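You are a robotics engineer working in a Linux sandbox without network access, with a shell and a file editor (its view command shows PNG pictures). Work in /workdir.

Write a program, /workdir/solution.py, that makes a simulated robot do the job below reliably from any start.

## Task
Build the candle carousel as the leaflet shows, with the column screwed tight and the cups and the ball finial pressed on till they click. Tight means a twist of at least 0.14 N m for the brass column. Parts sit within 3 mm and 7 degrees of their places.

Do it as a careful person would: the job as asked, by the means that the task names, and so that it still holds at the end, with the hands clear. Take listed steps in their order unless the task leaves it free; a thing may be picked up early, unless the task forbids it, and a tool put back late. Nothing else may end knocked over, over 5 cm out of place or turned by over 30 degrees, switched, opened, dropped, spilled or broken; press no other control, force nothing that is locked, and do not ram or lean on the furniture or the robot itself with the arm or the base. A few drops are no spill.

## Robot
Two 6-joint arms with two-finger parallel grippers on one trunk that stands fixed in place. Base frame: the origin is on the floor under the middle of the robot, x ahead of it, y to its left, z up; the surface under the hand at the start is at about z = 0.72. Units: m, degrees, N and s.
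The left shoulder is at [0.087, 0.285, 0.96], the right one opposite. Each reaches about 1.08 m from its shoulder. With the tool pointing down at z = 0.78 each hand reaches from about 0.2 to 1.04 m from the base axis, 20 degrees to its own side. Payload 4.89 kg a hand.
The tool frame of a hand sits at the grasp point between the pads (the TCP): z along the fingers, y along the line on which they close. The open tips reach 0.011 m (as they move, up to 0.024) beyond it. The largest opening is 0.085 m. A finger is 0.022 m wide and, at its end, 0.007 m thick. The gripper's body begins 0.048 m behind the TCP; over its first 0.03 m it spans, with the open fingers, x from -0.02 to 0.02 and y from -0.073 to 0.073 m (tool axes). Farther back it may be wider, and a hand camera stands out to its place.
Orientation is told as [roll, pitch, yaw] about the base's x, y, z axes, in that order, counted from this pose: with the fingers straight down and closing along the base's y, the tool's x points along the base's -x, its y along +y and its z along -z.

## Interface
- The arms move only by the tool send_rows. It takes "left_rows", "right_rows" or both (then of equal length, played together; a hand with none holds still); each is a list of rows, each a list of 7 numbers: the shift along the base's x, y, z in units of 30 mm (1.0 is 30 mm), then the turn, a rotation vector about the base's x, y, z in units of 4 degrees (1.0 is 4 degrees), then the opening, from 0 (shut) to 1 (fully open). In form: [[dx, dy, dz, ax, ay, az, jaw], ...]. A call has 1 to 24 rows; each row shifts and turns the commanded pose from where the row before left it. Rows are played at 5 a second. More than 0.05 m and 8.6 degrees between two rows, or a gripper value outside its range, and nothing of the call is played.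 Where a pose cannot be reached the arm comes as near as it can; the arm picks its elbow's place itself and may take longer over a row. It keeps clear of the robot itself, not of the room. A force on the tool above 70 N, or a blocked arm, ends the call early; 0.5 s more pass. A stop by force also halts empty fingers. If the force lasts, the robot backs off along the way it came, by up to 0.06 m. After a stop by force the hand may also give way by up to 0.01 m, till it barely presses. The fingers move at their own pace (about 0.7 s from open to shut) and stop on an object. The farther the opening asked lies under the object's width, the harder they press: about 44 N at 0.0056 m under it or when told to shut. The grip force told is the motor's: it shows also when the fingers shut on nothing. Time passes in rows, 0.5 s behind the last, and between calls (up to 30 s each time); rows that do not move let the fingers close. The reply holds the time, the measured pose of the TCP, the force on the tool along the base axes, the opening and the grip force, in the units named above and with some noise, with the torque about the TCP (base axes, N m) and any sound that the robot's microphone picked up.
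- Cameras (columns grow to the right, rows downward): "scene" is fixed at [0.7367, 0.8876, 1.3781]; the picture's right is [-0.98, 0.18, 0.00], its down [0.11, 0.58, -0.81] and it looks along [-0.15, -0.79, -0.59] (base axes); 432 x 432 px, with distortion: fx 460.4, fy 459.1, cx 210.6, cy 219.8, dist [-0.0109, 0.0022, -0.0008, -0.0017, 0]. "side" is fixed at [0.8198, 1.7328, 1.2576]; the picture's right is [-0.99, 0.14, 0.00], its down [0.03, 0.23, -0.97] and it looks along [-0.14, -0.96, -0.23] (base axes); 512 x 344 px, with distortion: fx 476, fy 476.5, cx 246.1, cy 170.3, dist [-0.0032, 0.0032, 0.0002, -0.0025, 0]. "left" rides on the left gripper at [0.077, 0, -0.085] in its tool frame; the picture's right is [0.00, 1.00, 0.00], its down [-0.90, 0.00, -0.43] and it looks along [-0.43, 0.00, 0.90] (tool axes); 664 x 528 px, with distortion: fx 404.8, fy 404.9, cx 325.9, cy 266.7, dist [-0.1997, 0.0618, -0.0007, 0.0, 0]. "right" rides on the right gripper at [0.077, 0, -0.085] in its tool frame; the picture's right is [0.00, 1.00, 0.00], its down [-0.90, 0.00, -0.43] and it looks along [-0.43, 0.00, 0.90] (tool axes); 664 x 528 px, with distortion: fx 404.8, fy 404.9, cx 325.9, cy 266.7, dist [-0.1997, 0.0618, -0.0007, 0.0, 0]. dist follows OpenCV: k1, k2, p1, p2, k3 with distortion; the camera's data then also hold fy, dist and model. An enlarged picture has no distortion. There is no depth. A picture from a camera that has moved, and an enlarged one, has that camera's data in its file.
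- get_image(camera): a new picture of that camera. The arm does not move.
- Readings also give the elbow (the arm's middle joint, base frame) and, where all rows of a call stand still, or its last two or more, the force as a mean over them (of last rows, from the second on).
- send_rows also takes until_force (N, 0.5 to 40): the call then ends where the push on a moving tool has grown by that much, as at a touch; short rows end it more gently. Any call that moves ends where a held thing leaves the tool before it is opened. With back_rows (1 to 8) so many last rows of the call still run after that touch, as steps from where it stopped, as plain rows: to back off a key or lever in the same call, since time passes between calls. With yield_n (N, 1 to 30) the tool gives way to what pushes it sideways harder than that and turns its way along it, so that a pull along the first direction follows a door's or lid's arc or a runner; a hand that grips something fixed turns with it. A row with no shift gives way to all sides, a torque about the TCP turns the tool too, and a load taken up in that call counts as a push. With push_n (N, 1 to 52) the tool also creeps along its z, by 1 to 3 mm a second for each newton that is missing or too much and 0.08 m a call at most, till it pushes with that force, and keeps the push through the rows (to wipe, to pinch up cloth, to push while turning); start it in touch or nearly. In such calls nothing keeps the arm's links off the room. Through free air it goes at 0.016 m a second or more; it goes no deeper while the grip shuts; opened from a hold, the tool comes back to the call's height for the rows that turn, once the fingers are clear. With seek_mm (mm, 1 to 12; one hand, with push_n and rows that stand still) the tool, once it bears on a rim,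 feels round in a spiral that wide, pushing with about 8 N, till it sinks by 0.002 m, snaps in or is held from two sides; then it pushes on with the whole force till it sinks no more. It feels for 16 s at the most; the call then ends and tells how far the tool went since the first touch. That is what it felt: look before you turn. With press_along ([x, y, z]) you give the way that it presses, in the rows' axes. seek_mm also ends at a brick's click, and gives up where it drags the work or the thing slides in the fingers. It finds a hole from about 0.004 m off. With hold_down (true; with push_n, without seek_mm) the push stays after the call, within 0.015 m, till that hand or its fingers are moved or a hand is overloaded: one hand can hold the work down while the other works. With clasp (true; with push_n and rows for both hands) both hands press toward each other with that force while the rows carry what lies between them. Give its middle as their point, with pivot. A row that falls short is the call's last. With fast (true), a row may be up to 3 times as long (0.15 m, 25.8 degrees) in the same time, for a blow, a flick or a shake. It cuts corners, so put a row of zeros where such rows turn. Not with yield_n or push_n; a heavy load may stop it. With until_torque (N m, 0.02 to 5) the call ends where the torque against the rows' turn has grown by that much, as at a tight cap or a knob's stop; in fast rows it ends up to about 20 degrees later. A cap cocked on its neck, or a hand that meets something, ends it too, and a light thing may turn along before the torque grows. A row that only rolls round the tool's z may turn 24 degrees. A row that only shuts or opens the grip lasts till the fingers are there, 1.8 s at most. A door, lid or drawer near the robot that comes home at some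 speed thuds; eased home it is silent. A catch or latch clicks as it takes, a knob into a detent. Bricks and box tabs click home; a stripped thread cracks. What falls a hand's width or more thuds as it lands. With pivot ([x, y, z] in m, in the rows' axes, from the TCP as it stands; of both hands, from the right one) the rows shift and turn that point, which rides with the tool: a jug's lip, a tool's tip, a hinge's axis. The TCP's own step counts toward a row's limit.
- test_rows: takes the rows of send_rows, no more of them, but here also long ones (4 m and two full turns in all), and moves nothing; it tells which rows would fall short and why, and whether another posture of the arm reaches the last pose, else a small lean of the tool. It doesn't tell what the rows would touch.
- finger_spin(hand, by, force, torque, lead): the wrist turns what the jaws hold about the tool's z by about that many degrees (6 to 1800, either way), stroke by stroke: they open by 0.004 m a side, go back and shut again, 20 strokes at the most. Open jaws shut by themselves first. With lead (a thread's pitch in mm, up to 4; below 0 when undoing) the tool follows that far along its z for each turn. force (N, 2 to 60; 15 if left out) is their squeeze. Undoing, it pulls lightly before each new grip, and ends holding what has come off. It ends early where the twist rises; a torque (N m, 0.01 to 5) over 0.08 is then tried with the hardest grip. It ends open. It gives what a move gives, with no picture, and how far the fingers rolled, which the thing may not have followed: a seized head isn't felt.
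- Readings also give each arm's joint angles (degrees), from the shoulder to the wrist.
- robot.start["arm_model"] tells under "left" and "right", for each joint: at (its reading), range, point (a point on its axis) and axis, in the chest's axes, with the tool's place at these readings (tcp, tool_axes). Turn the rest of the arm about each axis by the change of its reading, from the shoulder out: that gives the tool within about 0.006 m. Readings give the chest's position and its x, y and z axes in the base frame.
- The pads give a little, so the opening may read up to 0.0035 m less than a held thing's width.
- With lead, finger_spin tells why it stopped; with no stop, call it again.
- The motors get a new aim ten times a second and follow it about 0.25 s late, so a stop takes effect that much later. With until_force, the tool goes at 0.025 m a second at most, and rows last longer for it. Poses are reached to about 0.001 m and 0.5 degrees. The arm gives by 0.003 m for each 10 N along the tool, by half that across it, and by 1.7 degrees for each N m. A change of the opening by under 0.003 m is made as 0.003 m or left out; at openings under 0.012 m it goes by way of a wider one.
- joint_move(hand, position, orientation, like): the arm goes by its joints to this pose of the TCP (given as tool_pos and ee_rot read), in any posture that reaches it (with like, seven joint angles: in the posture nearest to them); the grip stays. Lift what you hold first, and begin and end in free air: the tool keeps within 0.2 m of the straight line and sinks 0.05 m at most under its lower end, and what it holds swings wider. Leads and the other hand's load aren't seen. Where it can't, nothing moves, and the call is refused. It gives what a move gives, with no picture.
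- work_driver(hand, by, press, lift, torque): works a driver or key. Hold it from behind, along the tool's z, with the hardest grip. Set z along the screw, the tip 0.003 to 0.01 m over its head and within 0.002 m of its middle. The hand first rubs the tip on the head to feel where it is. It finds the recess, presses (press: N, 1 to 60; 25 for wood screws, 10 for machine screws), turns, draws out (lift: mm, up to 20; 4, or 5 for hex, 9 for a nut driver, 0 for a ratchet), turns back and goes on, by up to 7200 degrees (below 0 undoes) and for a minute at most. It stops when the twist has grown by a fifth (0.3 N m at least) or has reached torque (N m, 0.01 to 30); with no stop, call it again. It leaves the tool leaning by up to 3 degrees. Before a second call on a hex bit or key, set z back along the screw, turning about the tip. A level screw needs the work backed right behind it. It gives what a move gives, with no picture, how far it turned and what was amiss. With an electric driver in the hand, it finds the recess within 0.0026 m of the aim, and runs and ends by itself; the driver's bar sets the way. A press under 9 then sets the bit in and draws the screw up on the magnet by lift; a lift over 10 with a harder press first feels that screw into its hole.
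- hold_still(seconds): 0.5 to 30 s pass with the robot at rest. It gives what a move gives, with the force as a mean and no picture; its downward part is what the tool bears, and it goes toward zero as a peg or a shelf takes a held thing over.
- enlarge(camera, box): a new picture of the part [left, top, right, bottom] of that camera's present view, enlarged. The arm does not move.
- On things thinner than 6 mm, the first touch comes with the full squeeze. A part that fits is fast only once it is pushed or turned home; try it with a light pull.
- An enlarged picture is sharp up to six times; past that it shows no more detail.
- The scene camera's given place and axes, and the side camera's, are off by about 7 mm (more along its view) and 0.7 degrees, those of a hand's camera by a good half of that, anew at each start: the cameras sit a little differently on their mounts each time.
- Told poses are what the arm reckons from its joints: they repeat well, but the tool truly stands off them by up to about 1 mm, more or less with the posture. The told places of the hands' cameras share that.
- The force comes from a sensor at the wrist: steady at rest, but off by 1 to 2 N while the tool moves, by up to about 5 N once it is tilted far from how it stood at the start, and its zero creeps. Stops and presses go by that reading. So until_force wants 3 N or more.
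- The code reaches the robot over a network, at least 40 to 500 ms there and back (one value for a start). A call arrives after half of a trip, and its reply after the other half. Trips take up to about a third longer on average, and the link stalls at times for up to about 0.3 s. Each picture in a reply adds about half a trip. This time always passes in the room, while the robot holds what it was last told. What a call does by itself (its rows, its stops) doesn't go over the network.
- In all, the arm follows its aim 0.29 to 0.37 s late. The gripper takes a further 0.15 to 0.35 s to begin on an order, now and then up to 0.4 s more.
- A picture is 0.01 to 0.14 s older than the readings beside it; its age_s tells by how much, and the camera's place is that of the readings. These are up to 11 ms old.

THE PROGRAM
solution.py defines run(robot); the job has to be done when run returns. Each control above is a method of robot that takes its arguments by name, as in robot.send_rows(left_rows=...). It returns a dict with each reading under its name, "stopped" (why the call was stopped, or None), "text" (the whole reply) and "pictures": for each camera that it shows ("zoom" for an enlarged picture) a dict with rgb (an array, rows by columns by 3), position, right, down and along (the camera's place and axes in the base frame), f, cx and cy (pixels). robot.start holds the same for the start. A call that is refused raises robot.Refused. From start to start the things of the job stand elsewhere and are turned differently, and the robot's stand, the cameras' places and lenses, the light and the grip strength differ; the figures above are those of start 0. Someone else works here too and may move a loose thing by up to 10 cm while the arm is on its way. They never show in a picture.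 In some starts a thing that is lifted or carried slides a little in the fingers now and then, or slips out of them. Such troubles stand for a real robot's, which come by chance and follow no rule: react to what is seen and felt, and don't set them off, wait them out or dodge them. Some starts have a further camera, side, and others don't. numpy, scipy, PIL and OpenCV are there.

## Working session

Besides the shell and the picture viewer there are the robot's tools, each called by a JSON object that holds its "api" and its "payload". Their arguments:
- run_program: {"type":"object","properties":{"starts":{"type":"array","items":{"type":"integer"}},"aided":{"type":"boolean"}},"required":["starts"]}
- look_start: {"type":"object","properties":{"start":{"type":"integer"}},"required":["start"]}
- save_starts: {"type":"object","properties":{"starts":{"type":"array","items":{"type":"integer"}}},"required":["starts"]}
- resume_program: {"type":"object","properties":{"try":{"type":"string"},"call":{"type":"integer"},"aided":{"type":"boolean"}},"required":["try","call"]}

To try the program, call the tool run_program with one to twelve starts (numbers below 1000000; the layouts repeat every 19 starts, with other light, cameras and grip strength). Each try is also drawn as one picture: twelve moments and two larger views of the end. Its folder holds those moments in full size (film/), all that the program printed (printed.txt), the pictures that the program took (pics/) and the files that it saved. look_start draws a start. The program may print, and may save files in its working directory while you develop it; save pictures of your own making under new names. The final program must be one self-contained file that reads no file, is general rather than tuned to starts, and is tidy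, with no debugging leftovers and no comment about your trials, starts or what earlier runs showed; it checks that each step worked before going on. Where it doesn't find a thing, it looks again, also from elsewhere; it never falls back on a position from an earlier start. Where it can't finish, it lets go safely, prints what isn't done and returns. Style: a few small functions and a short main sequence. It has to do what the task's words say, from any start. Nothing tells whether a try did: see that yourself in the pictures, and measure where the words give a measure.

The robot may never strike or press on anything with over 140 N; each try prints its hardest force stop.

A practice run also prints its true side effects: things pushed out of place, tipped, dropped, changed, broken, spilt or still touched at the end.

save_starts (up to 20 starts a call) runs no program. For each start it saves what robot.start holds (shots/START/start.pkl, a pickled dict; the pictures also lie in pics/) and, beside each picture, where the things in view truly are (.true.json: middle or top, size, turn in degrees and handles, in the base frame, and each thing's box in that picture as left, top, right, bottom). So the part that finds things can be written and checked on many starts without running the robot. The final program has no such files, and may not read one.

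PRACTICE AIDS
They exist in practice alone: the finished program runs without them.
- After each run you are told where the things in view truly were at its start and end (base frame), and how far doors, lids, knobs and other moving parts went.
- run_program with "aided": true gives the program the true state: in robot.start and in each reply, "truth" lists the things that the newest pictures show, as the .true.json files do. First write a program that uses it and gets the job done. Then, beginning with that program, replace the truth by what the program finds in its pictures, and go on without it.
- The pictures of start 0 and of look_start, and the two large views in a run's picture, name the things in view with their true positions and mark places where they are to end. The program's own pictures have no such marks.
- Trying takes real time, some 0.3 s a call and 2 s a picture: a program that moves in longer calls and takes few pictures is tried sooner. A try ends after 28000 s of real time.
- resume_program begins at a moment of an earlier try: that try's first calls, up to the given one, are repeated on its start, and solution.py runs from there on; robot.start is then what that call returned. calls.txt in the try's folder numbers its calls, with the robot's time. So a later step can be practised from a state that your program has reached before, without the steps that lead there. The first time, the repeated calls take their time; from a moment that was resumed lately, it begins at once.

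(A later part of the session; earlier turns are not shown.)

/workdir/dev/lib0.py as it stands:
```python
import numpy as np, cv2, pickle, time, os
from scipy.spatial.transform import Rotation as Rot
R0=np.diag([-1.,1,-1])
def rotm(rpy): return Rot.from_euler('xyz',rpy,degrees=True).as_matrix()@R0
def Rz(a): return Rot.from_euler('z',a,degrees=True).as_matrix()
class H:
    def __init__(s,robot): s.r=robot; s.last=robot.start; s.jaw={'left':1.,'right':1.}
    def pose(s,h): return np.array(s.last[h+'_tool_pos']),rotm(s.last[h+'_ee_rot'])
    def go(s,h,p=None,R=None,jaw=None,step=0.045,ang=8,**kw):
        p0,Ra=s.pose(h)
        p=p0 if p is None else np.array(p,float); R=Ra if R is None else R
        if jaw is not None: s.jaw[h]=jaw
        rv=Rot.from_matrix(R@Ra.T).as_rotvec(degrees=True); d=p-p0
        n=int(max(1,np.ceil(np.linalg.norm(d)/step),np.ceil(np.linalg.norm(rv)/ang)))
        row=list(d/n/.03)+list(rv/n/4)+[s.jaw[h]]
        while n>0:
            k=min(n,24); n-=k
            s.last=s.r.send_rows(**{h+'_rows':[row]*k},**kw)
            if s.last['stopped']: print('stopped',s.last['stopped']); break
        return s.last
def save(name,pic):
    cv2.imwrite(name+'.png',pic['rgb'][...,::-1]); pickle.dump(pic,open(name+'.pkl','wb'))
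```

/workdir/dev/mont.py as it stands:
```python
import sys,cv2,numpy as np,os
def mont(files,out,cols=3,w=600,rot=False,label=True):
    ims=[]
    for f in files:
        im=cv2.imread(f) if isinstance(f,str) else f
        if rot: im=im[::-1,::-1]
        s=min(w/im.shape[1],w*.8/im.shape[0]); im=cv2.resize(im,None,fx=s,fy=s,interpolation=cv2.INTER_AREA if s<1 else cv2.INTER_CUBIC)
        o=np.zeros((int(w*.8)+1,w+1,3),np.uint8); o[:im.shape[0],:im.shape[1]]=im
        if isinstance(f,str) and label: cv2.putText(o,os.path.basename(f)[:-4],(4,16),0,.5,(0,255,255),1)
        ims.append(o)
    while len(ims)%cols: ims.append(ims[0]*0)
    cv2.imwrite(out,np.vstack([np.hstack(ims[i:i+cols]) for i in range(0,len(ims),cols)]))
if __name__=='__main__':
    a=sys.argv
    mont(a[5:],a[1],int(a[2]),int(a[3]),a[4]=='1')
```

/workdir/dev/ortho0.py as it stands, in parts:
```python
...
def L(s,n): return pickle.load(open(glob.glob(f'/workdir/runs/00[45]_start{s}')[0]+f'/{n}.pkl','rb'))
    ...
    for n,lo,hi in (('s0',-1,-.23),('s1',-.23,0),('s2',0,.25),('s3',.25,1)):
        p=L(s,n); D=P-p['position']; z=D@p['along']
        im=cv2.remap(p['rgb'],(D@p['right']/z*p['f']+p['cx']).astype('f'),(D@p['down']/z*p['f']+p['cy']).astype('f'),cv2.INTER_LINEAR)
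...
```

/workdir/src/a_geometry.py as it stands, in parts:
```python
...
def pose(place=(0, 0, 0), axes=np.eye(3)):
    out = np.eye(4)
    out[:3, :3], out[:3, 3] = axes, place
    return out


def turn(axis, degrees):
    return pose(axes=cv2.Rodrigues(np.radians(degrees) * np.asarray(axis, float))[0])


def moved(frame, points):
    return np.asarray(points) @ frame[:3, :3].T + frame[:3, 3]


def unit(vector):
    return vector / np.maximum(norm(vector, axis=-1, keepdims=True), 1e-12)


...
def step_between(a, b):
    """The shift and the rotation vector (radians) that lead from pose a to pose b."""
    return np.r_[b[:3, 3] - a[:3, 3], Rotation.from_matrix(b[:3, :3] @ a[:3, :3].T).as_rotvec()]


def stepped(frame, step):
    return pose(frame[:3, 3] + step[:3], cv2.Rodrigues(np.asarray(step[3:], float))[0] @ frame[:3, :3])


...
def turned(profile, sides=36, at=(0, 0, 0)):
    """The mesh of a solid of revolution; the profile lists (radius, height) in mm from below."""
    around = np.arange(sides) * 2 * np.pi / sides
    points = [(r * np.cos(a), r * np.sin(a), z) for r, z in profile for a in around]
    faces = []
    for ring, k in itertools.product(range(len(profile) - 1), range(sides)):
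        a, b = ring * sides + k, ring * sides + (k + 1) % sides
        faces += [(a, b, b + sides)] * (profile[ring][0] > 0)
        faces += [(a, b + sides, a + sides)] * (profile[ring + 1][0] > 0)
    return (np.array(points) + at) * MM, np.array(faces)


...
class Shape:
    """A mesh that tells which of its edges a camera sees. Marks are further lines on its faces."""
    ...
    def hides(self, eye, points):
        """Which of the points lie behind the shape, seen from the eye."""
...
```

View /workdir/v/a.jpg

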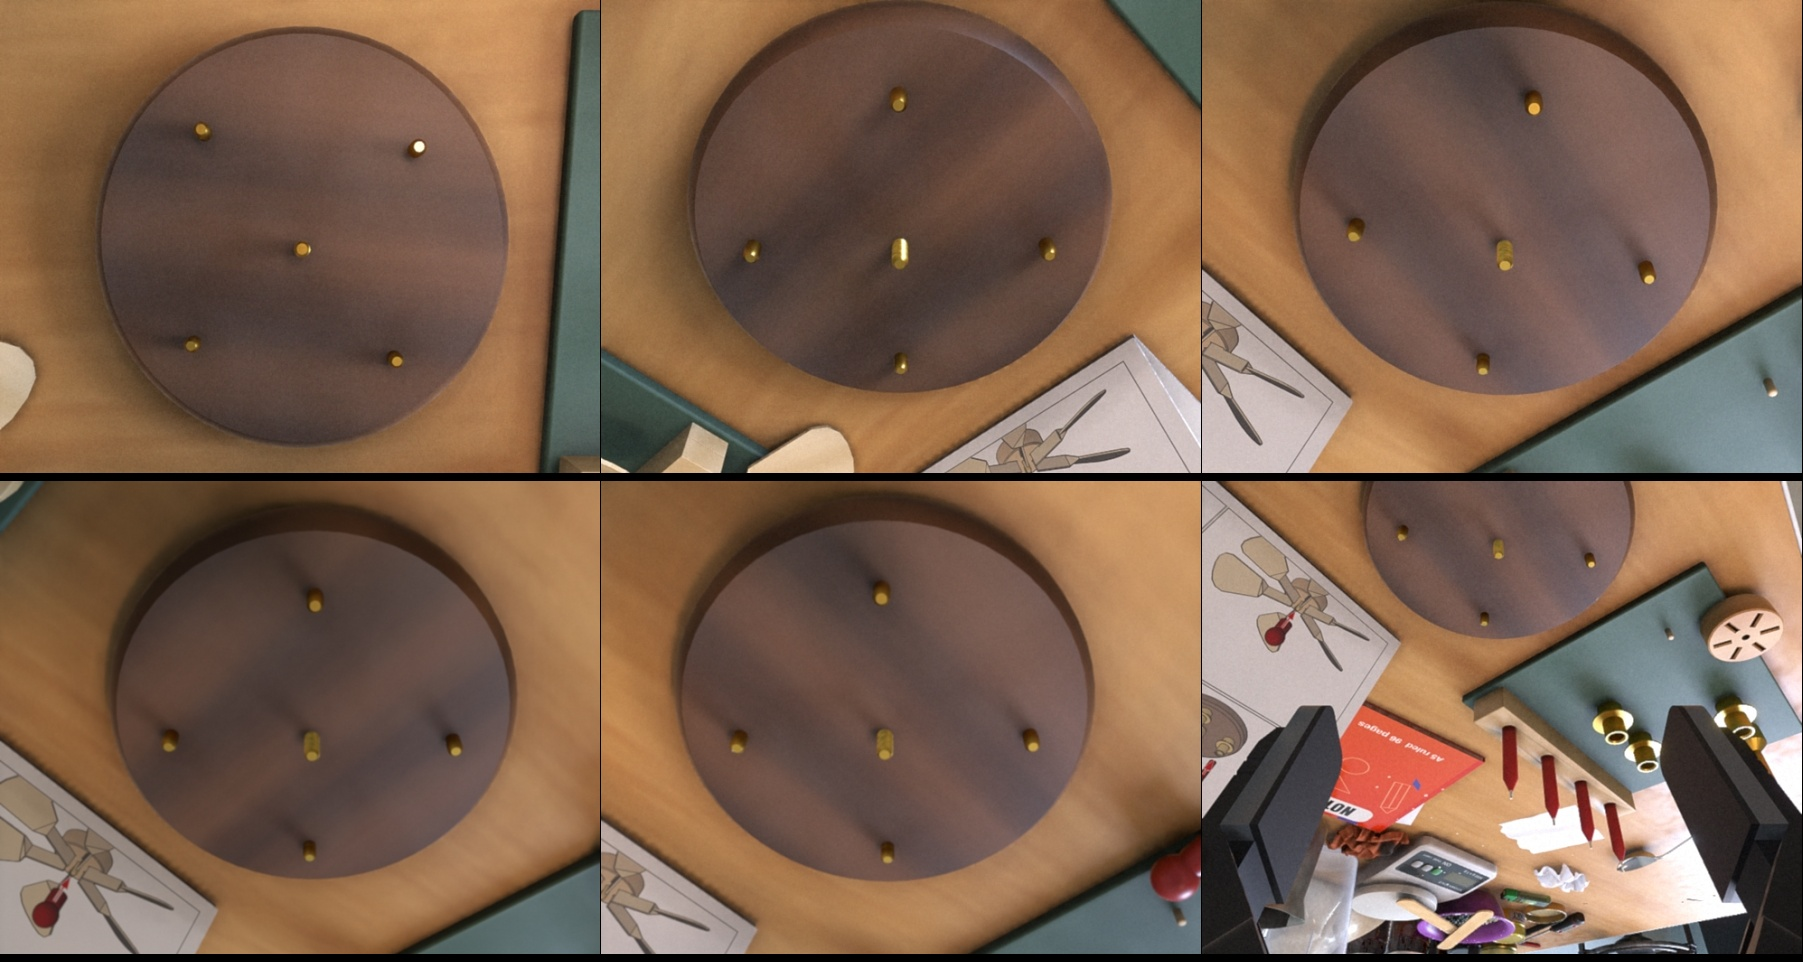

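```bash
cd /workdir; cat > src/c_vision.py <<'E'


# ---------------------------------------------------------------- fitting shapes to pictures

def camera_of(picture):
    axes = np.column_stack([picture["right"], picture["down"], picture["along"]])
    return pose(picture["position"], Rotation.from_matrix(axes).as_matrix())


class View:
    """An undistorted picture with the camera's pose. Screens are (shape, pose) that hide things."""

    def __init__(self, picture, camera, screens=()):
        self.rgb, self.camera, self.screens = picture["rgb"], camera, list(screens)
        self.f, self.centre = picture["f"], np.array([picture["cx"], picture["cy"]])
        self.size = np.array(self.rgb.shape[1::-1])
        self.lab = cv2.cvtColor(self.rgb.astype(np.float32) / 255, cv2.COLOR_RGB2Lab)
        self.blurs = {}

    @property
    def eye(self):
        return self.camera[:3, 3]

    def smooth(self, blur):
        if blur not in self.blurs:
            self.blurs[blur] = cv2.GaussianBlur(self.lab, (0, 0), blur)
        return self.blurs[blur]

    def project(self, points):
        local = (np.asarray(points) - self.eye) @ self.camera[:3, :3]
        depth = np.maximum(local[..., 2], 1e-3)
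        return local[..., :2] / depth[..., None] * self.f + self.centre, depth

    def rays(self, pixels):
        flat = (np.asarray(pixels) - self.centre) / self.f
        return np.concatenate([flat, np.ones_like(flat[..., :1])], -1) @ self.camera[:3, :3].T

    def on_level(self, pixels, height):
        rays = self.rays(pixels)
        return self.eye + rays * ((height - self.eye[2]) / np.minimum(rays[..., 2:], -1e-3))

    def shows(self, points, margin=3):
        pixels, _ = self.project(points)
        shown = ((pixels > margin) & (pixels < self.size - 1 - margin)).all(1)
        for shape, place in self.screens:
            back = inv(place)
            eye, local = moved(back, self.eye), moved(back, points)
            near = shown & (norm(np.cross(unit(local - eye), shape.middle - eye), axis=1) < shape.radius)
            if near.any():
                shown[near] = ~shape.hides(eye, local[near])
        return shown

    def edges(self, shape, place, spacing):
        """The visible edge points of a shape: in space, in the picture, their normals there, outline or not."""
        points, along, outline = shape.edges(moved(inv(place), self.eye), spacing)
        points, along = moved(place, points), along @ place[:3, :3].T
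        shown = self.shows(points)
        points, along = points[shown], along[shown]
        pixels, _ = self.project(points)
        tangents = unit(self.project(points + 0.1 * MM * along)[0] - pixels)
        return points, pixels, tangents[:, ::-1] * (-1, 1), outline[shown]


class Probe:
    """The picture's edges that lie across a shape's edges, within reach of them."""

    def __init__(self, view, shape, place, reach):
        self.view = view
        self.points, pixels, normals, self.outline = view.edges(shape, place, shape.radius / 40)
        self.count = len(pixels)
        depth = view.project(self.points)[1]
        self.slope = ((normals @ view.camera[:3, :2].T)
                      - ((pixels - view.centre) * normals).sum(1)[:, None] / view.f * view.camera[:3, 2])
        scale = view.f / norm(moved(place, shape.middle) - view.eye)
        self.reach = max(reach, 0.7 / scale)
        stride = max(1, min(round(self.reach * scale / 5), 4))
        half = int(np.ceil(2.5 * self.reach * scale / stride)) + 2
        offsets = np.arange(-half, half + 1) * stride
        self.strength = self.found = np.zeros((0, 1))
        if not self.count:
            return
        profile = 0
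        for aside in (-1.5 * stride, 0, 1.5 * stride):
            spots = (pixels + aside * normals[:, ::-1] * (1, -1))[:, None] + normals[:, None] * offsets[:, None]
            profile += cv2.remap(view.smooth(0.9 * stride), spots.astype(np.float32), None, cv2.INTER_LINEAR,
                                 borderMode=cv2.BORDER_REPLICATE) / 3
        change = norm(profile[:, 2:] - profile[:, :-2], axis=2)
        before, here, after = change[:, :-2], change[:, 1:-1], change[:, 2:]
        peak = (here > before) & (here >= after)
        fine = np.where(peak, (after - before) / np.maximum(4 * here - 2 * before - 2 * after, 1e-6), 0)
        self.found = (offsets[2:-2] + fine * stride) * (depth / view.f)[:, None]
        self.strength = peak * np.maximum(here - 0.8, 0) / (here + 2.5)

    def match(self, shift):
        """Distance to the best edge, and its weight, once the shape's edges have shifted so far."""
        gap = self.found - shift[:, None]
        weight = self.strength * np.exp(-0.5 * (gap / self.reach) ** 2)
        best = np.arange(self.count), weight.argmax(1)
        return self.found[best], weight[best]

    def by_step(self, about):
        """How the edges shift in the picture with a step (shift, rotation) about a point."""
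        return np.hstack([self.slope, np.cross(self.points - about, self.slope)])


def settle(probes, jacobians, stiffness, offset):
    """The step that best lays the probed edges on the picture's, against a spring to the first guess."""
    step = np.zeros(len(offset))
    for _ in range(5):
        left, right = stiffness.copy(), -stiffness @ offset
        for probe, jacobian in zip(probes, jacobians):
            found, weight = probe.match(jacobian @ step)
            weighted = jacobian.T * weight / (3 * probe.reach) ** 2
            left, right = left + weighted @ jacobian, right + weighted @ found
        step = np.linalg.solve(left, right)
    return step, left


def spring(sigma, axes=np.eye(3)):
    """The stiffness for three shifts (mm) and three turns (degrees) that are expected along these axes."""
    both = np.kron(np.eye(2), axes)
    return both @ np.diag(1 / np.r_[np.multiply(sigma[:3], MM), np.radians(sigma[3:])] ** 2) @ both.T


def fit(shape, guess, views, stiffness, reaches=(2, 1, 0.5, 0.25, 0.15), anchor=None):
    """The pose near the guess at which the shape's edges lie on those of the pictures."""
    centre = pose(shape.middle)
    place, anchor = guess @ centre, (guess if anchor is None else anchor) @ centre
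    for reach in reaches:
        probes = [Probe(view, shape, place @ inv(centre), reach * MM) for view in views]
        jacobians = [probe.by_step(place[:3, 3]) for probe in probes]
        place = stepped(place, settle(probes, jacobians, stiffness, step_between(anchor, place))[0])
    return place @ inv(centre)


def agreement(shape, place, views, reach=0.3):
    """How well the shape's edges are borne out, from 0 to 1; edges out of sight count a little against."""
    probes = [Probe(view, shape, place, reach * MM) for view in views]
    weights = np.concatenate([probe.match(np.zeros(probe.count))[1] for probe in probes])
    return weights.sum() / (len(weights) + 20 * len(views))
E
cat > dev/common.py <<'E'
import sys,pickle,glob,os
sys.path.insert(0,'/workdir/dev')
for _f in sorted(glob.glob('/workdir/src/*.py')): exec(compile(open(_f).read(),_f,'exec'))
from ortho0 import L,frame
from mont import mont
np.set_printoptions(precision=3,suppress=True,linewidth=170)
def overlay(view,items,k=1.5,spacing=None):
    im=cv2.resize(view.rgb[...,::-1],None,fx=k,fy=k,interpolation=cv2.INTER_CUBIC)
    for shape,place in items:
        _,px,n,o=view.edges(shape,place,spacing or shape.radius/40)
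        for p,oo in zip(px,o):
            cv2.circle(im,tuple(((p+.5)*k*16-8).astype(int)),14,(255,255,0) if oo else (0,255,0),-1,cv2.LINE_AA,4)
    return im
E
cat > dev/cal0.py <<'E'
from common import *
import time
def base_shape(P):
    R,h1,r2,h,pr,ph,pR,sh,sR,pc,sc=P
    m=[turned([(0,0),(R,0),(R,h1),(r2,h),(0,h)],96),turned([(sR,h),(sR,sh-sc),(sR-sc,sh),(0,sh)],16)]
    for a in (45,135,225,315):
        m.append(turned([(pR,h),(pR,ph-pc),(pR-pc,ph),(0,ph)],16,(pr*np.cos(np.radians(a)),pr*np.sin(np.radians(a)),0)))
    return m
def shape_jac(make,P,probe,place,sh):
    # nearest-vertex approximation of d(edge point)/d(parameter)
    from scipy.spatial import cKDTree
    V0=np.vstack([m[0] for m in make(P)]); loc=moved(inv(place),probe.points)
    E=sh.ends; tree=cKDTree(V0); ia=tree.query(E[:,0])[1]; ib=tree.query(E[:,1])[1]
    d=E[:,1]-E[:,0]; t=np.clip(((loc[:,None]-E[None,:,0])*d).sum(2)/(d*d).sum(1),0,1)
    e=norm(loc[:,None]-E[None,:,0]-t[...,None]*d,axis=2).argmin(1); t=t[np.arange(len(e)),e][:,None]
    J=[]
    for k in range(len(P)):
        Q=np.array(P,float); Q[k]+=.01; dV=(np.vstack([m[0] for m in make(Q)])-V0)/.01
        J.append((((1-t)*dV[ia[e]]+t*dV[ib[e]])@place[:3,:3].T*probe.slope).sum(1))
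    return np.array(J).T
def calib(s,hand,P,free=False,names=None):
    pics=[L(s,f'c_{hand}{i}') for i in range(3)]
    t=[t for t in L(s,'start')['truth'] if t['name']=='carousel base'][0]
    place=pose([*t['centre'][:2],.72])@turn(Z,t['yaw']); p0=place.copy()
    told=[camera_of(p) for p in pics]; views=[View(p,c) for p,c in zip(pics,told)]; cor=np.eye(4); P=np.array(P,float)
    for reach in (4,3,2,1,.6,.4,.3,.2,.2,.2):
        sh=Shape(base_shape(P)); sh.radius*=.4
        for v,c in zip(views,told): v.camera=c@cor
        pr=[Probe(v,sh,place,reach*MM) for v in views]; J=[]
        fr=free and reach<1.5
        for q in pr:
            j=[q.by_step(place[:3,3]),-q.by_step(q.view.eye)@np.kron(np.eye(2),q.view.camera[:3,:3])]
            if fr: j.append(shape_jac(base_shape,P,q,place,sh))
            J.append(np.hstack(j))
        from scipy.linalg import block_diag
        K=block_diag(spring([10,10,5,.02,.02,5]),spring([4,4,4,.5,.5,.5]),*([np.diag([1e4]+[1.]*10)] if fr else []))
        off=np.r_[step_between(p0,place),step_between(np.eye(4),cor),np.zeros(len(K)-12)]
        st,info=settle(pr,J,K,off); place=stepped(place,st[:6]); cor=cor@stepped(np.eye(4),st[6:12])
        if fr: P+=st[12:]
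    c=step_between(np.eye(4),cor); d=step_between(p0,place)
    res=[np.sqrt((q.match(np.zeros(q.count))[1]*q.match(np.zeros(q.count))[0]**2).sum()/q.match(np.zeros(q.count))[1].sum())*1e3 for q in pr]
    print(s,hand,'base',(d[:3]*1e3).round(2),np.degrees(d[5]).round(2),'cor',(c[:3]*1e3).round(2),np.degrees(c[3:]).round(2),'agree %.2f'%agreement(sh,place,views),np.round(res,2),P.round(2) if free else '')
    return views,sh,place,cor,P
if __name__=='__main__':
    P=[82,14,79,18,58,28,3,34,3,1,1]; out=[]
    for s in (0,2,4,9):
        for h in ('left','right'):
            t=time.time(); v,sh,pl,cor,Q=calib(s,h,P,True)
            if s==0 and h=='left': mont([overlay(x,[(sh,pl)],1.4,1.2*MM) for x in v[1:]],'/workdir/v/a.jpg',2,930)
E
cd dev; python3 cal0.py
```

```text
Traceback (most recent call last):
  File "/workdir/dev/cal0.py", line 48, in <module>
    t=time.time(); v,sh,pl,cor,Q=calib(s,h,P,True)
                                 ~~~~~^^^^^^^^^^^^
  File "/workdir/dev/cal0.py", line 27, in calib
    sh=Shape(base_shape(P)); sh.radius*=.4
             ~~~~~~~~~~^^^
  File "/workdir/dev/cal0.py", line 5, in base_shape
    m=[turned([(0,0),(R,0),(R,h1),(r2,h),(0,h)],96),turned([(sR,h),(sR,sh-sc),(sR-sc,sh),(0,sh)],16)]
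       ~~~~~~^^^^^^^^^^^^^^^^^^^^^^^^^^^^^^^^^^^^^^
  File "/workdir/src/a_geometry.py", line 74, in turned
    faces += [(a, b + sides, a + sides)] * (profile[ring + 1][0] > 0)
             ~~~~~~~~~~~~~~~~~~~~~~~~~~~~^~~~~~~~~~~~~~~~~~~~~~~~~~~~
TypeError: can't multiply sequence by non-int of type 'numpy.bool'
```

View /workdir/v/a.jpg

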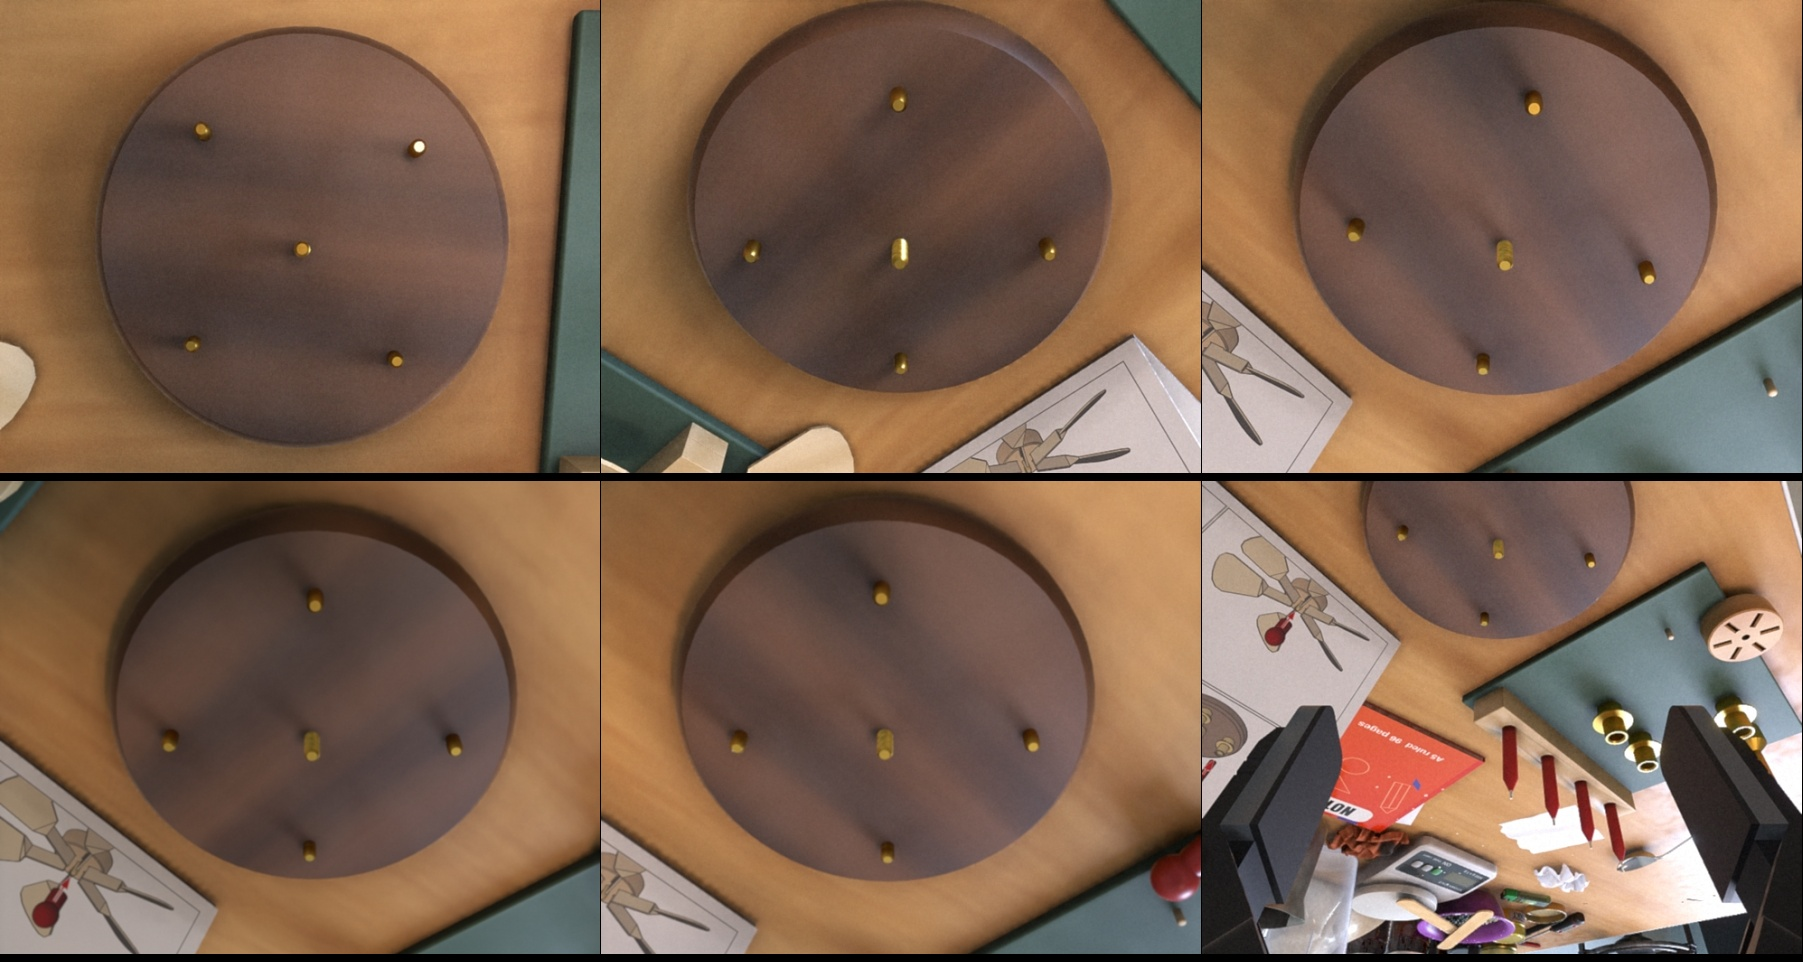

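```bash
cd /workdir; sed -i 's/\* (profile\[ring\]\[0\] > 0)/* int(profile[ring][0] > 0)/; s/\* (profile\[ring + 1\]\[0\] > 0)/* int(profile[ring + 1][0] > 0)/' src/a_geometry.py; cd dev; time python3 cal0.py
```

```text
0 left base [-1.39 -0.54  4.28] -1.33 cor [0.4  0.27 4.25] [-0.01 -0.34  0.72] agree 0.48 [0.12 0.13 0.12] [82.    9.7  78.04 15.03 56.62 24.04  1.82 29.17  2.05 -0.02  0.02]
0 right base [-0.49 -0.47  5.39] -0.16 cor [ 2.08 -1.24 -4.62] [ 0.34  0.11 -0.45] agree 0.51 [0.08 0.12 0.12] [82.    9.52 78.02 15.01 56.59 23.96  1.82 29.04  2.04 -0.04  0.02]
2 left base [-0.13 -0.28  5.16] 0.74 cor [1.08 1.05 3.49] [ 0.25  0.6  -0.66] agree 0.47 [0.12 0.12 0.11] [82.   10.04 78.08 15.43 56.6  24.4   1.83 29.17  2.98 -0.01  0.97]
2 right base [0.97 0.76 3.49] -0.61 cor [ 9.03 -0.03 -4.02] [ 0.15 -0.42  0.54] agree 0.53 [0.09 0.14 0.12] [82.    9.47 78.03 14.95 56.58 24.11  1.86 29.31  2.07 -0.03  0.04]
4 left base [0.01 0.34 5.18] -0.17 cor [-0.12 -0.23 -3.06] [-0.29  0.36 -0.33] agree 0.52 [0.1  0.13 0.11] [82.    9.68 78.05 15.03 56.64 24.02  1.83 29.09  1.98 -0.02 -0.03]
4 right base [0.1  0.3  5.77] -0.19 cor [-1.9   2.72 -0.28] [ 0.04 -0.37  0.07] agree 0.51 [0.08 0.12 0.11] [82.    9.47 78.   15.   56.58 24.    1.78 29.12  1.96 -0.03  0.  ]
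9 left base [-0.37 -0.36  4.93] -0.26 cor [-0.88  1.86 -4.75] [-0.06 -0.31  0.74] agree 0.49 [0.1  0.12 0.11] [82.   10.01 78.06 15.23 56.64 24.23  1.85 29.26  2.03  0.    0.  ]
9 right base [ 0.61 -0.55  5.66] 0.53 cor [-4.37  1.15  3.69] [-0.08  0.58 -0.37] agree 0.54 [0.07 0.1  0.1 ] [82.    9.84 78.03 15.15 56.6  24.12  1.79 29.22  1.98 -0.02 -0.01]
real	0m21.068s
user	0m25.423s
sys	0m1.324s
```

```bash
cd /workdir/dev; sed -i 's/P=\[82,14,79,18,58,28,3,34,3,1,1\]/P=[82,15,78,20,56.57,29,2.8,34,3,1,1]/' cal0.py; time python3 cal0.py
```

```text
0 left base [-1.39 -0.54  4.05] -1.34 cor [0.47 0.26 4.18] [-0.01 -0.35  0.72] agree 0.46 [0.12 0.13 0.12] [82.    9.99 78.06 15.25 56.64 24.27  1.82 29.39  2.04 -0.03  0.01]
0 right base [-0.5  -0.47  5.18] -0.17 cor [ 2.09 -1.27 -4.69] [ 0.33  0.1  -0.44] agree 0.49 [0.08 0.12 0.12] [82.    9.78 78.04 15.22 56.6  24.16  1.83 29.25  2.04 -0.03  0.01]
2 left base [-0.13 -0.28  4.96] 0.73 cor [1.08 0.99 3.43] [ 0.23  0.6  -0.65] agree 0.46 [0.12 0.12 0.11] [82.   10.27 78.1  15.62 56.63 24.57  1.81 29.41  2.98 -0.02  0.99]
2 right base [0.97 0.76 3.4 ] -0.61 cor [ 9.03 -0.05 -4.05] [ 0.15 -0.42  0.54] agree 0.52 [0.08 0.14 0.12] [82.    9.59 78.04 15.04 56.59 24.2   1.86 29.41  2.07 -0.02  0.04]
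4 left base [0.01 0.34 5.09] -0.18 cor [-0.13 -0.25 -3.1 ] [-0.29  0.36 -0.33] agree 0.51 [0.1  0.13 0.11] [82.    9.8  78.06 15.12 56.64 24.11  1.83 28.91  3.02 -0.02  1.01]
4 right base [0.11 0.31 1.44] -0.17 cor [-1.96  2.75  0.02] [ 0.06 -0.35  0.07] agree 0.52 [0.08 0.14 0.12] [82.   13.52 77.91 19.32 56.51 28.34  1.79 33.19  2.96 -0.01  1.01]
9 left base [-0.37 -0.36 -0.04] -0.25 cor [-0.89  1.95 -4.4 ] [-0.03 -0.31  0.73] agree 0.45 [0.1  0.14 0.12] [82.   14.72 77.96 20.19 56.58 29.17  1.84 33.85  3.01 -0.01  0.98]
9 right base [ 0.61 -0.55  5.51] 0.54 cor [-4.38  1.13  3.65] [-0.08  0.59 -0.38] agree 0.52 [0.07 0.11 0.1 ] [82.   10.03 78.05 15.3  56.62 24.24  1.8  29.13  2.97 -0.01  1.  ]
real	0m22.729s
user	0m25.526s
sys	0m1.395s
```

View /workdir/v/a.jpg

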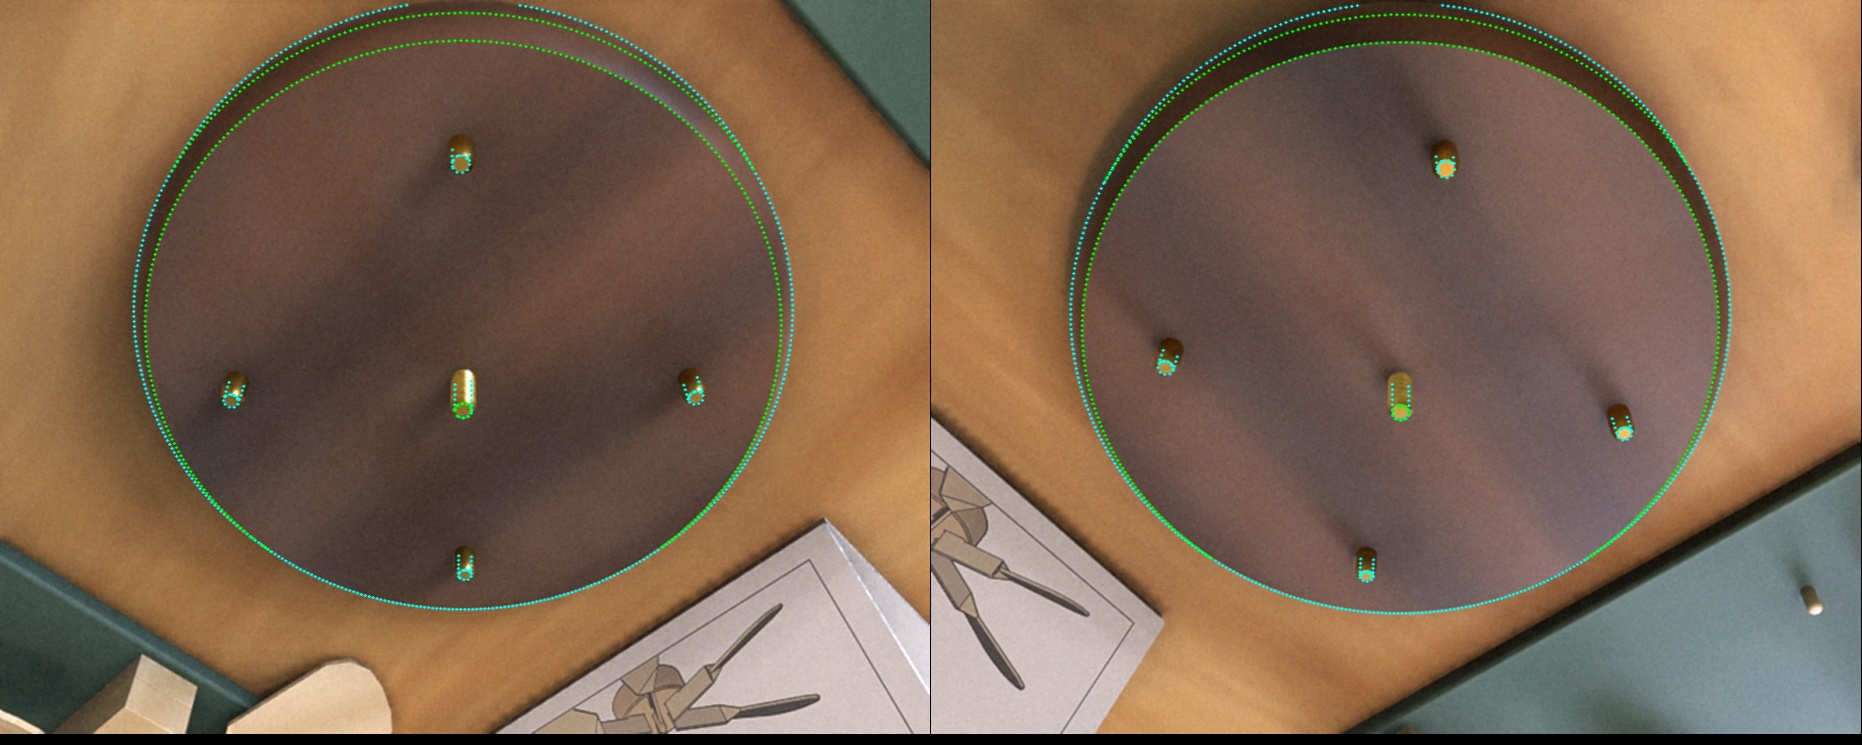

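```bash
cd /workdir/dev; cat > meas0.py <<'E'
from cal0 import *
P=[82,15,78,20,56.57,29,1.8,34,2,0.01,0.01]
COR={h:calib(0,h,P)[3] for h in HANDS}
pickle.dump(COR,open('cor0.pkl','wb'))
E
python3 meas0.py; cat > rect.py <<'E'
from common import *
COR=pickle.load(open('cor0.pkl','rb'))
def V(name,hand,run='003_start0'):
    p=pickle.load(open(f'/workdir/runs/{run}/{name}.pkl','rb')); return View(p,camera_of(p)@COR[hand])
def rect(v,o,ex,ey,xr,yr,k=12,step=5):
    x,y=np.meshgrid(np.arange(xr[0]*k,xr[1]*k)/k,np.arange(yr[1]*k,yr[0]*k,-1)/k)
    px,_=v.project(o+(x[...,None]*ex+y[...,None]*ey)*MM)
    im=cv2.remap(v.rgb[...,::-1],px.astype('f'),None,cv2.INTER_CUBIC)
    for a in range(-200,200,step):
        if xr[0]<a<xr[1]: cv2.putText(im,str(a),(int((a-xr[0])*k)-8,12),0,.4,(255,255,255),1)
        if yr[0]<a<yr[1]: cv2.putText(im,str(a),(0,int((yr[1]-a)*k)+4),0,.4,(255,255,255),1)
        for b in range(-200,200,step):
            cv2.drawMarker(im,(int((a-xr[0])*k),int((yr[1]-b)*k)),(255,255,0),0,5,1)
    return im
def side(v,o,xr,yr,k=12):
    o=np.array(o); d=o-v.eye; ex=unit(np.cross(d,Z)); return rect(v,o,ex,Z,xr,yr,k)
def hs(ims):
    h=max(i.shape[0] for i in ims); return np.hstack([np.pad(i,((0,h-i.shape[0]),(0,4),(0,0))) for i in ims])
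if __name__=='__main__':
    a=[side(V('column_bot','left'),[.81,.33,.728],(-18,18),(-8,37)),side(V('column_top','left'),[.81,.33,.728],(-13,13),(124,171)),
       side(V('cup','left'),[.802,.198,.728],(-21,21),(-8,37)),side(V('candle','left'),[.818,.11,.732],(-12,12),(36,82)),
       side(V('base2','right'),[.65+.0566,.071+.001,.72],(-10,10),(10,40))]
    cv2.imwrite('/workdir/v/a.jpg',hs(a))
E
python3 rect.py
```

```text
0 left base [-1.41 -0.55 -0.74] -1.25 cor [0.21 0.53 4.3 ] [ 0.05 -0.29  0.65] agree 0.48 [0.12 0.14 0.13] 
0 right base [-0.54 -0.48  0.33] -0.16 cor [ 2.09 -0.85 -4.7 ] [ 0.41  0.1  -0.46] agree 0.49 [0.09 0.14 0.13] 
```

View /workdir/v/a.jpg

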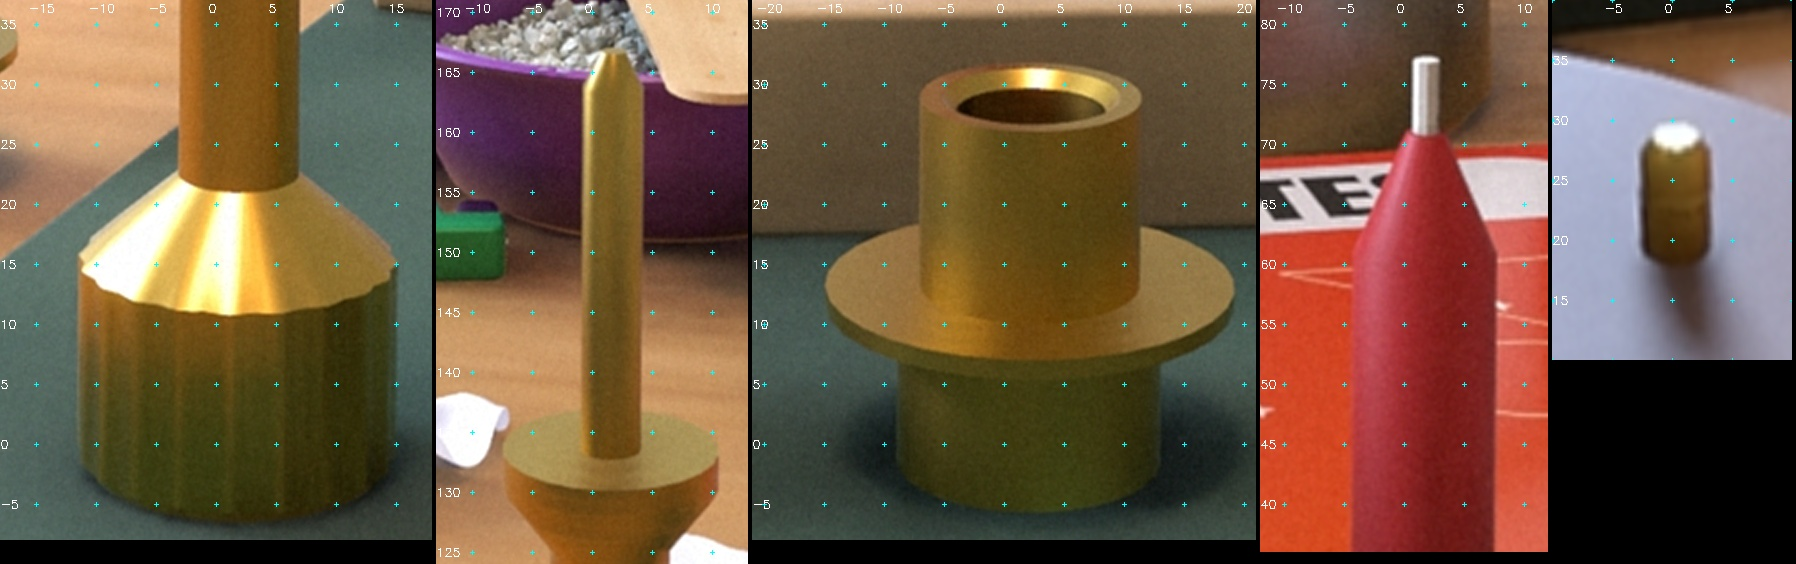

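```bash
cd /workdir; cat dev/lib0.py > solution.py; cat >> solution.py <<'E'
def proj(p,X):
    d=np.array(X)-p['position']; z=d@p['along']; x=d@p['right']/z; y=d@p['down']/z
    r2=x*x+y*y; k=1+p['dist'][0]*r2+p['dist'][1]*r2*r2
    return np.array([p['cx']+p['f']*x*k,p['cy']+p['f']*y*k]),z
def snap(h,hand,X,name,size):
    pic=dict(h.r.start['pictures'][hand]); p,R=h.pose(hand)
    pic.update(position=p+R@[.077,0,-.083],right=R@[0,1,0],down=R@[-.903,0,-.43],along=R@[-.43,0,.903])
    uv,z=proj(pic,X); w=size/z*pic['f']/2
    b=[max(0,uv[0]-w),max(0,uv[1]-w*.8),min(664,uv[0]+w),min(528,uv[1]+w*.8)]
    z=h.r.enlarge(camera=hand,box=[int(x) for x in b])['pictures']['zoom']; z['reading']={k:v for k,v in h.last.items() if k.startswith(('left','right'))}
    save(name,z)
def lookat(h,hand,X,yaw,pitch,dist,name,size):
    R=Rz(yaw)@Rot.from_euler('y',pitch,degrees=True).as_matrix()@R0
    al=R@np.array([-.27,0,.963]); c=np.array(X)-al*dist; p=c-R@np.array([.077,0,-.085])
    h.go(hand,p,R); snap(h,hand,X,name,size)
def run(robot):
    h=H(robot)
    h.go('left',[0.5,0.45,1.0],R0)
    v=[0.481,-0.019,0.752]
    lookat(h,'right',v,-45,15,.25,'v0',.125)
    lookat(h,'right',v,45,-40,.25,'v1',.125)
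    lookat(h,'right',v,-45,-40,.25,'v2',.1)
    lookat(h,'right',v,10,-20,.25,'v3',.125)
    lookat(h,'right',[0.387,-0.206,0.729],0,15,.25,'l0',.125)
    lookat(h,'right',[0.387,-0.206,0.729],50,-25,.25,'l1',.125)
    lookat(h,'right',[0.387,-0.206,0.729],-60,-25,.25,'l2',.125)
    f=[0.577,0.185,0.73]
    lookat(h,'right',f,0,15,.25,'f0',.08)
    lookat(h,'right',f,40,-25,.25,'f1',.08)
    lookat(h,'right',f,-40,-25,.25,'f2',.08)
    h.go('right',[0.5,-0.15,1.0],R0)
    G=np.array([.45,.3,.95])
    h.go('left',G,R0)
    lookat(h,'right',G+[0,0,.11],90,-70,.5,'gside',.5)
    snap(h,'right',G+[0,0,.02],'gside_z',.2)
    h.go('left',G,Rz(90)@R0)
    snap(h,'right',G+[0,0,.11],'gfront',.5)
    for w in (1,.5,.2,0):
        h.jaw['left']=w; h.last=robot.send_rows(left_rows=[[0]*6+[w]]*2); print(w,h.last['left_width'],h.last['left_gripper_force'],h.last['time'])
        snap(h,'right',G+[0,0,.02],f'gfront_{w}',.2)
        snap(h,'left',G,f'own_{w}',.14)
E
```

```text
(no output)
```

{"api": "run_program", "payload": {"starts": [0]}}

```text
start 0: the program ran to its end; ended at 55 s after 40 calls; force stops 0; side effects: none; picture: runs/006_start0/film.png
truly, at the start (base frame, m): carousel base middle [0.65, 0.071, 0.737], turned -134.0 degrees; chime candle middle [0.927, 0.238, 0.771], turned -130.0 degrees; chime candle middle [0.891, 0.196, 0.771], turned -130.0 degrees; chime candle middle [0.855, 0.153, 0.771], turned -130.0 degrees; chime candle middle [0.818, 0.11, 0.771], turned -130.0 degrees; fan hub middle [0.689, 0.253, 0.737], turned -55.0 degrees; fan vane middle [0.481, -0.019, 0.752], turned -45.0 degrees; fan vane middle [0.438, -0.063, 0.752], turned -45.0 degrees; fan vane middle [0.394, -0.107, 0.752], turned -45.0 degrees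; fan vane middle [0.578, -0.078, 0.731], turned 11.0 degrees; fan vane middle [0.387, -0.206, 0.727], turned 98.0 degrees; fan vane middle [0.473, -0.186, 0.752], turned -45.0 degrees; brass column middle [0.81, 0.33, 0.812], turned -130.0 degrees; candle cup middle [0.918, 0.336, 0.735], turned 137.0 degrees; candle cup middle [0.839, 0.24, 0.743], turned -130.0 degrees; candle cup middle [0.802, 0.198, 0.743], turned -130.0 degrees
truly, at the end (base frame, m): carousel base middle [0.65, 0.071, 0.737], turned -134.0 degrees; chime candle middle [0.927, 0.238, 0.771], turned -130.0 degrees; chime candle middle [0.891, 0.196, 0.771], turned -130.0 degrees; chime candle middle [0.855, 0.153, 0.771], turned -130.0 degrees; chime candle middle [0.818, 0.11, 0.771], turned -130.0 degrees; fan hub middle [0.689, 0.253, 0.737], turned -55.0 degrees; fan vane middle [0.481, -0.019, 0.752], turned -45.0 degrees; fan vane middle [0.438, -0.063, 0.752], turned -45.0 degrees; fan vane middle [0.394, -0.107, 0.752], turned -45.0 degrees; fan vane middle [0.578, -0.078, 0.731], turned 11.0 degrees; fan vane middle [0.387, -0.206, 0.727], turned 98.0 degrees; fan vane middle [0.473, -0.186, 0.752], turned -45.0 degrees; brass column middle [0.81, 0.33, 0.812], turned -130.0 degrees; candle cup middle [0.918, 0.336, 0.735], turned 137.0 degrees; candle cup middle [0.839, 0.24, 0.743], turned -130.0 degrees; candle cup middle [0.802, 0.198, 0.743], turned -130.0 degrees
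1 0.0851 0.0 45.7
0.5 0.0419 0.2 48.4
0.2 0.0173 0.1 51.1
0 0.0 33.1 53.9
```

```bash
cd /workdir/dev; cat > rect2.py <<'E'
from rect import *
R='006_start0'
def tool(name,hand):
    r=pickle.load(open(f'/workdir/runs/{R}/{name}.pkl','rb'))['reading']
    return pose(r[hand+'_tool_pos'],Rotation.from_euler('xyz',r[hand+'_ee_rot'],degrees=True).as_matrix()@np.diag([-1,1,-1.]))
T=tool('gside','left'); T2=tool('gfront','left')
a=[rect(V('gside','right',R),T[:3,3],T[:3,0],-T[:3,2],(-100,140),(-40,310),2.2,20),rect(V('gfront','right',R),T2[:3,3],T2[:3,1],-T2[:3,2],(-100,100),(-40,310),2.2,20)]
b=[rect(V(f'gfront_{w}','right',R),T2[:3,3],T2[:3,1],-T2[:3,2],(-10,85),(-30,66),4,10) for w in (1,.5,.2,0)]
b=np.vstack([hs(b[:2]),hs(b[2:])])
cv2.imwrite('/workdir/v/a.jpg',hs(a+[b]))
E
python3 rect2.py
```

```text
(no output)
```

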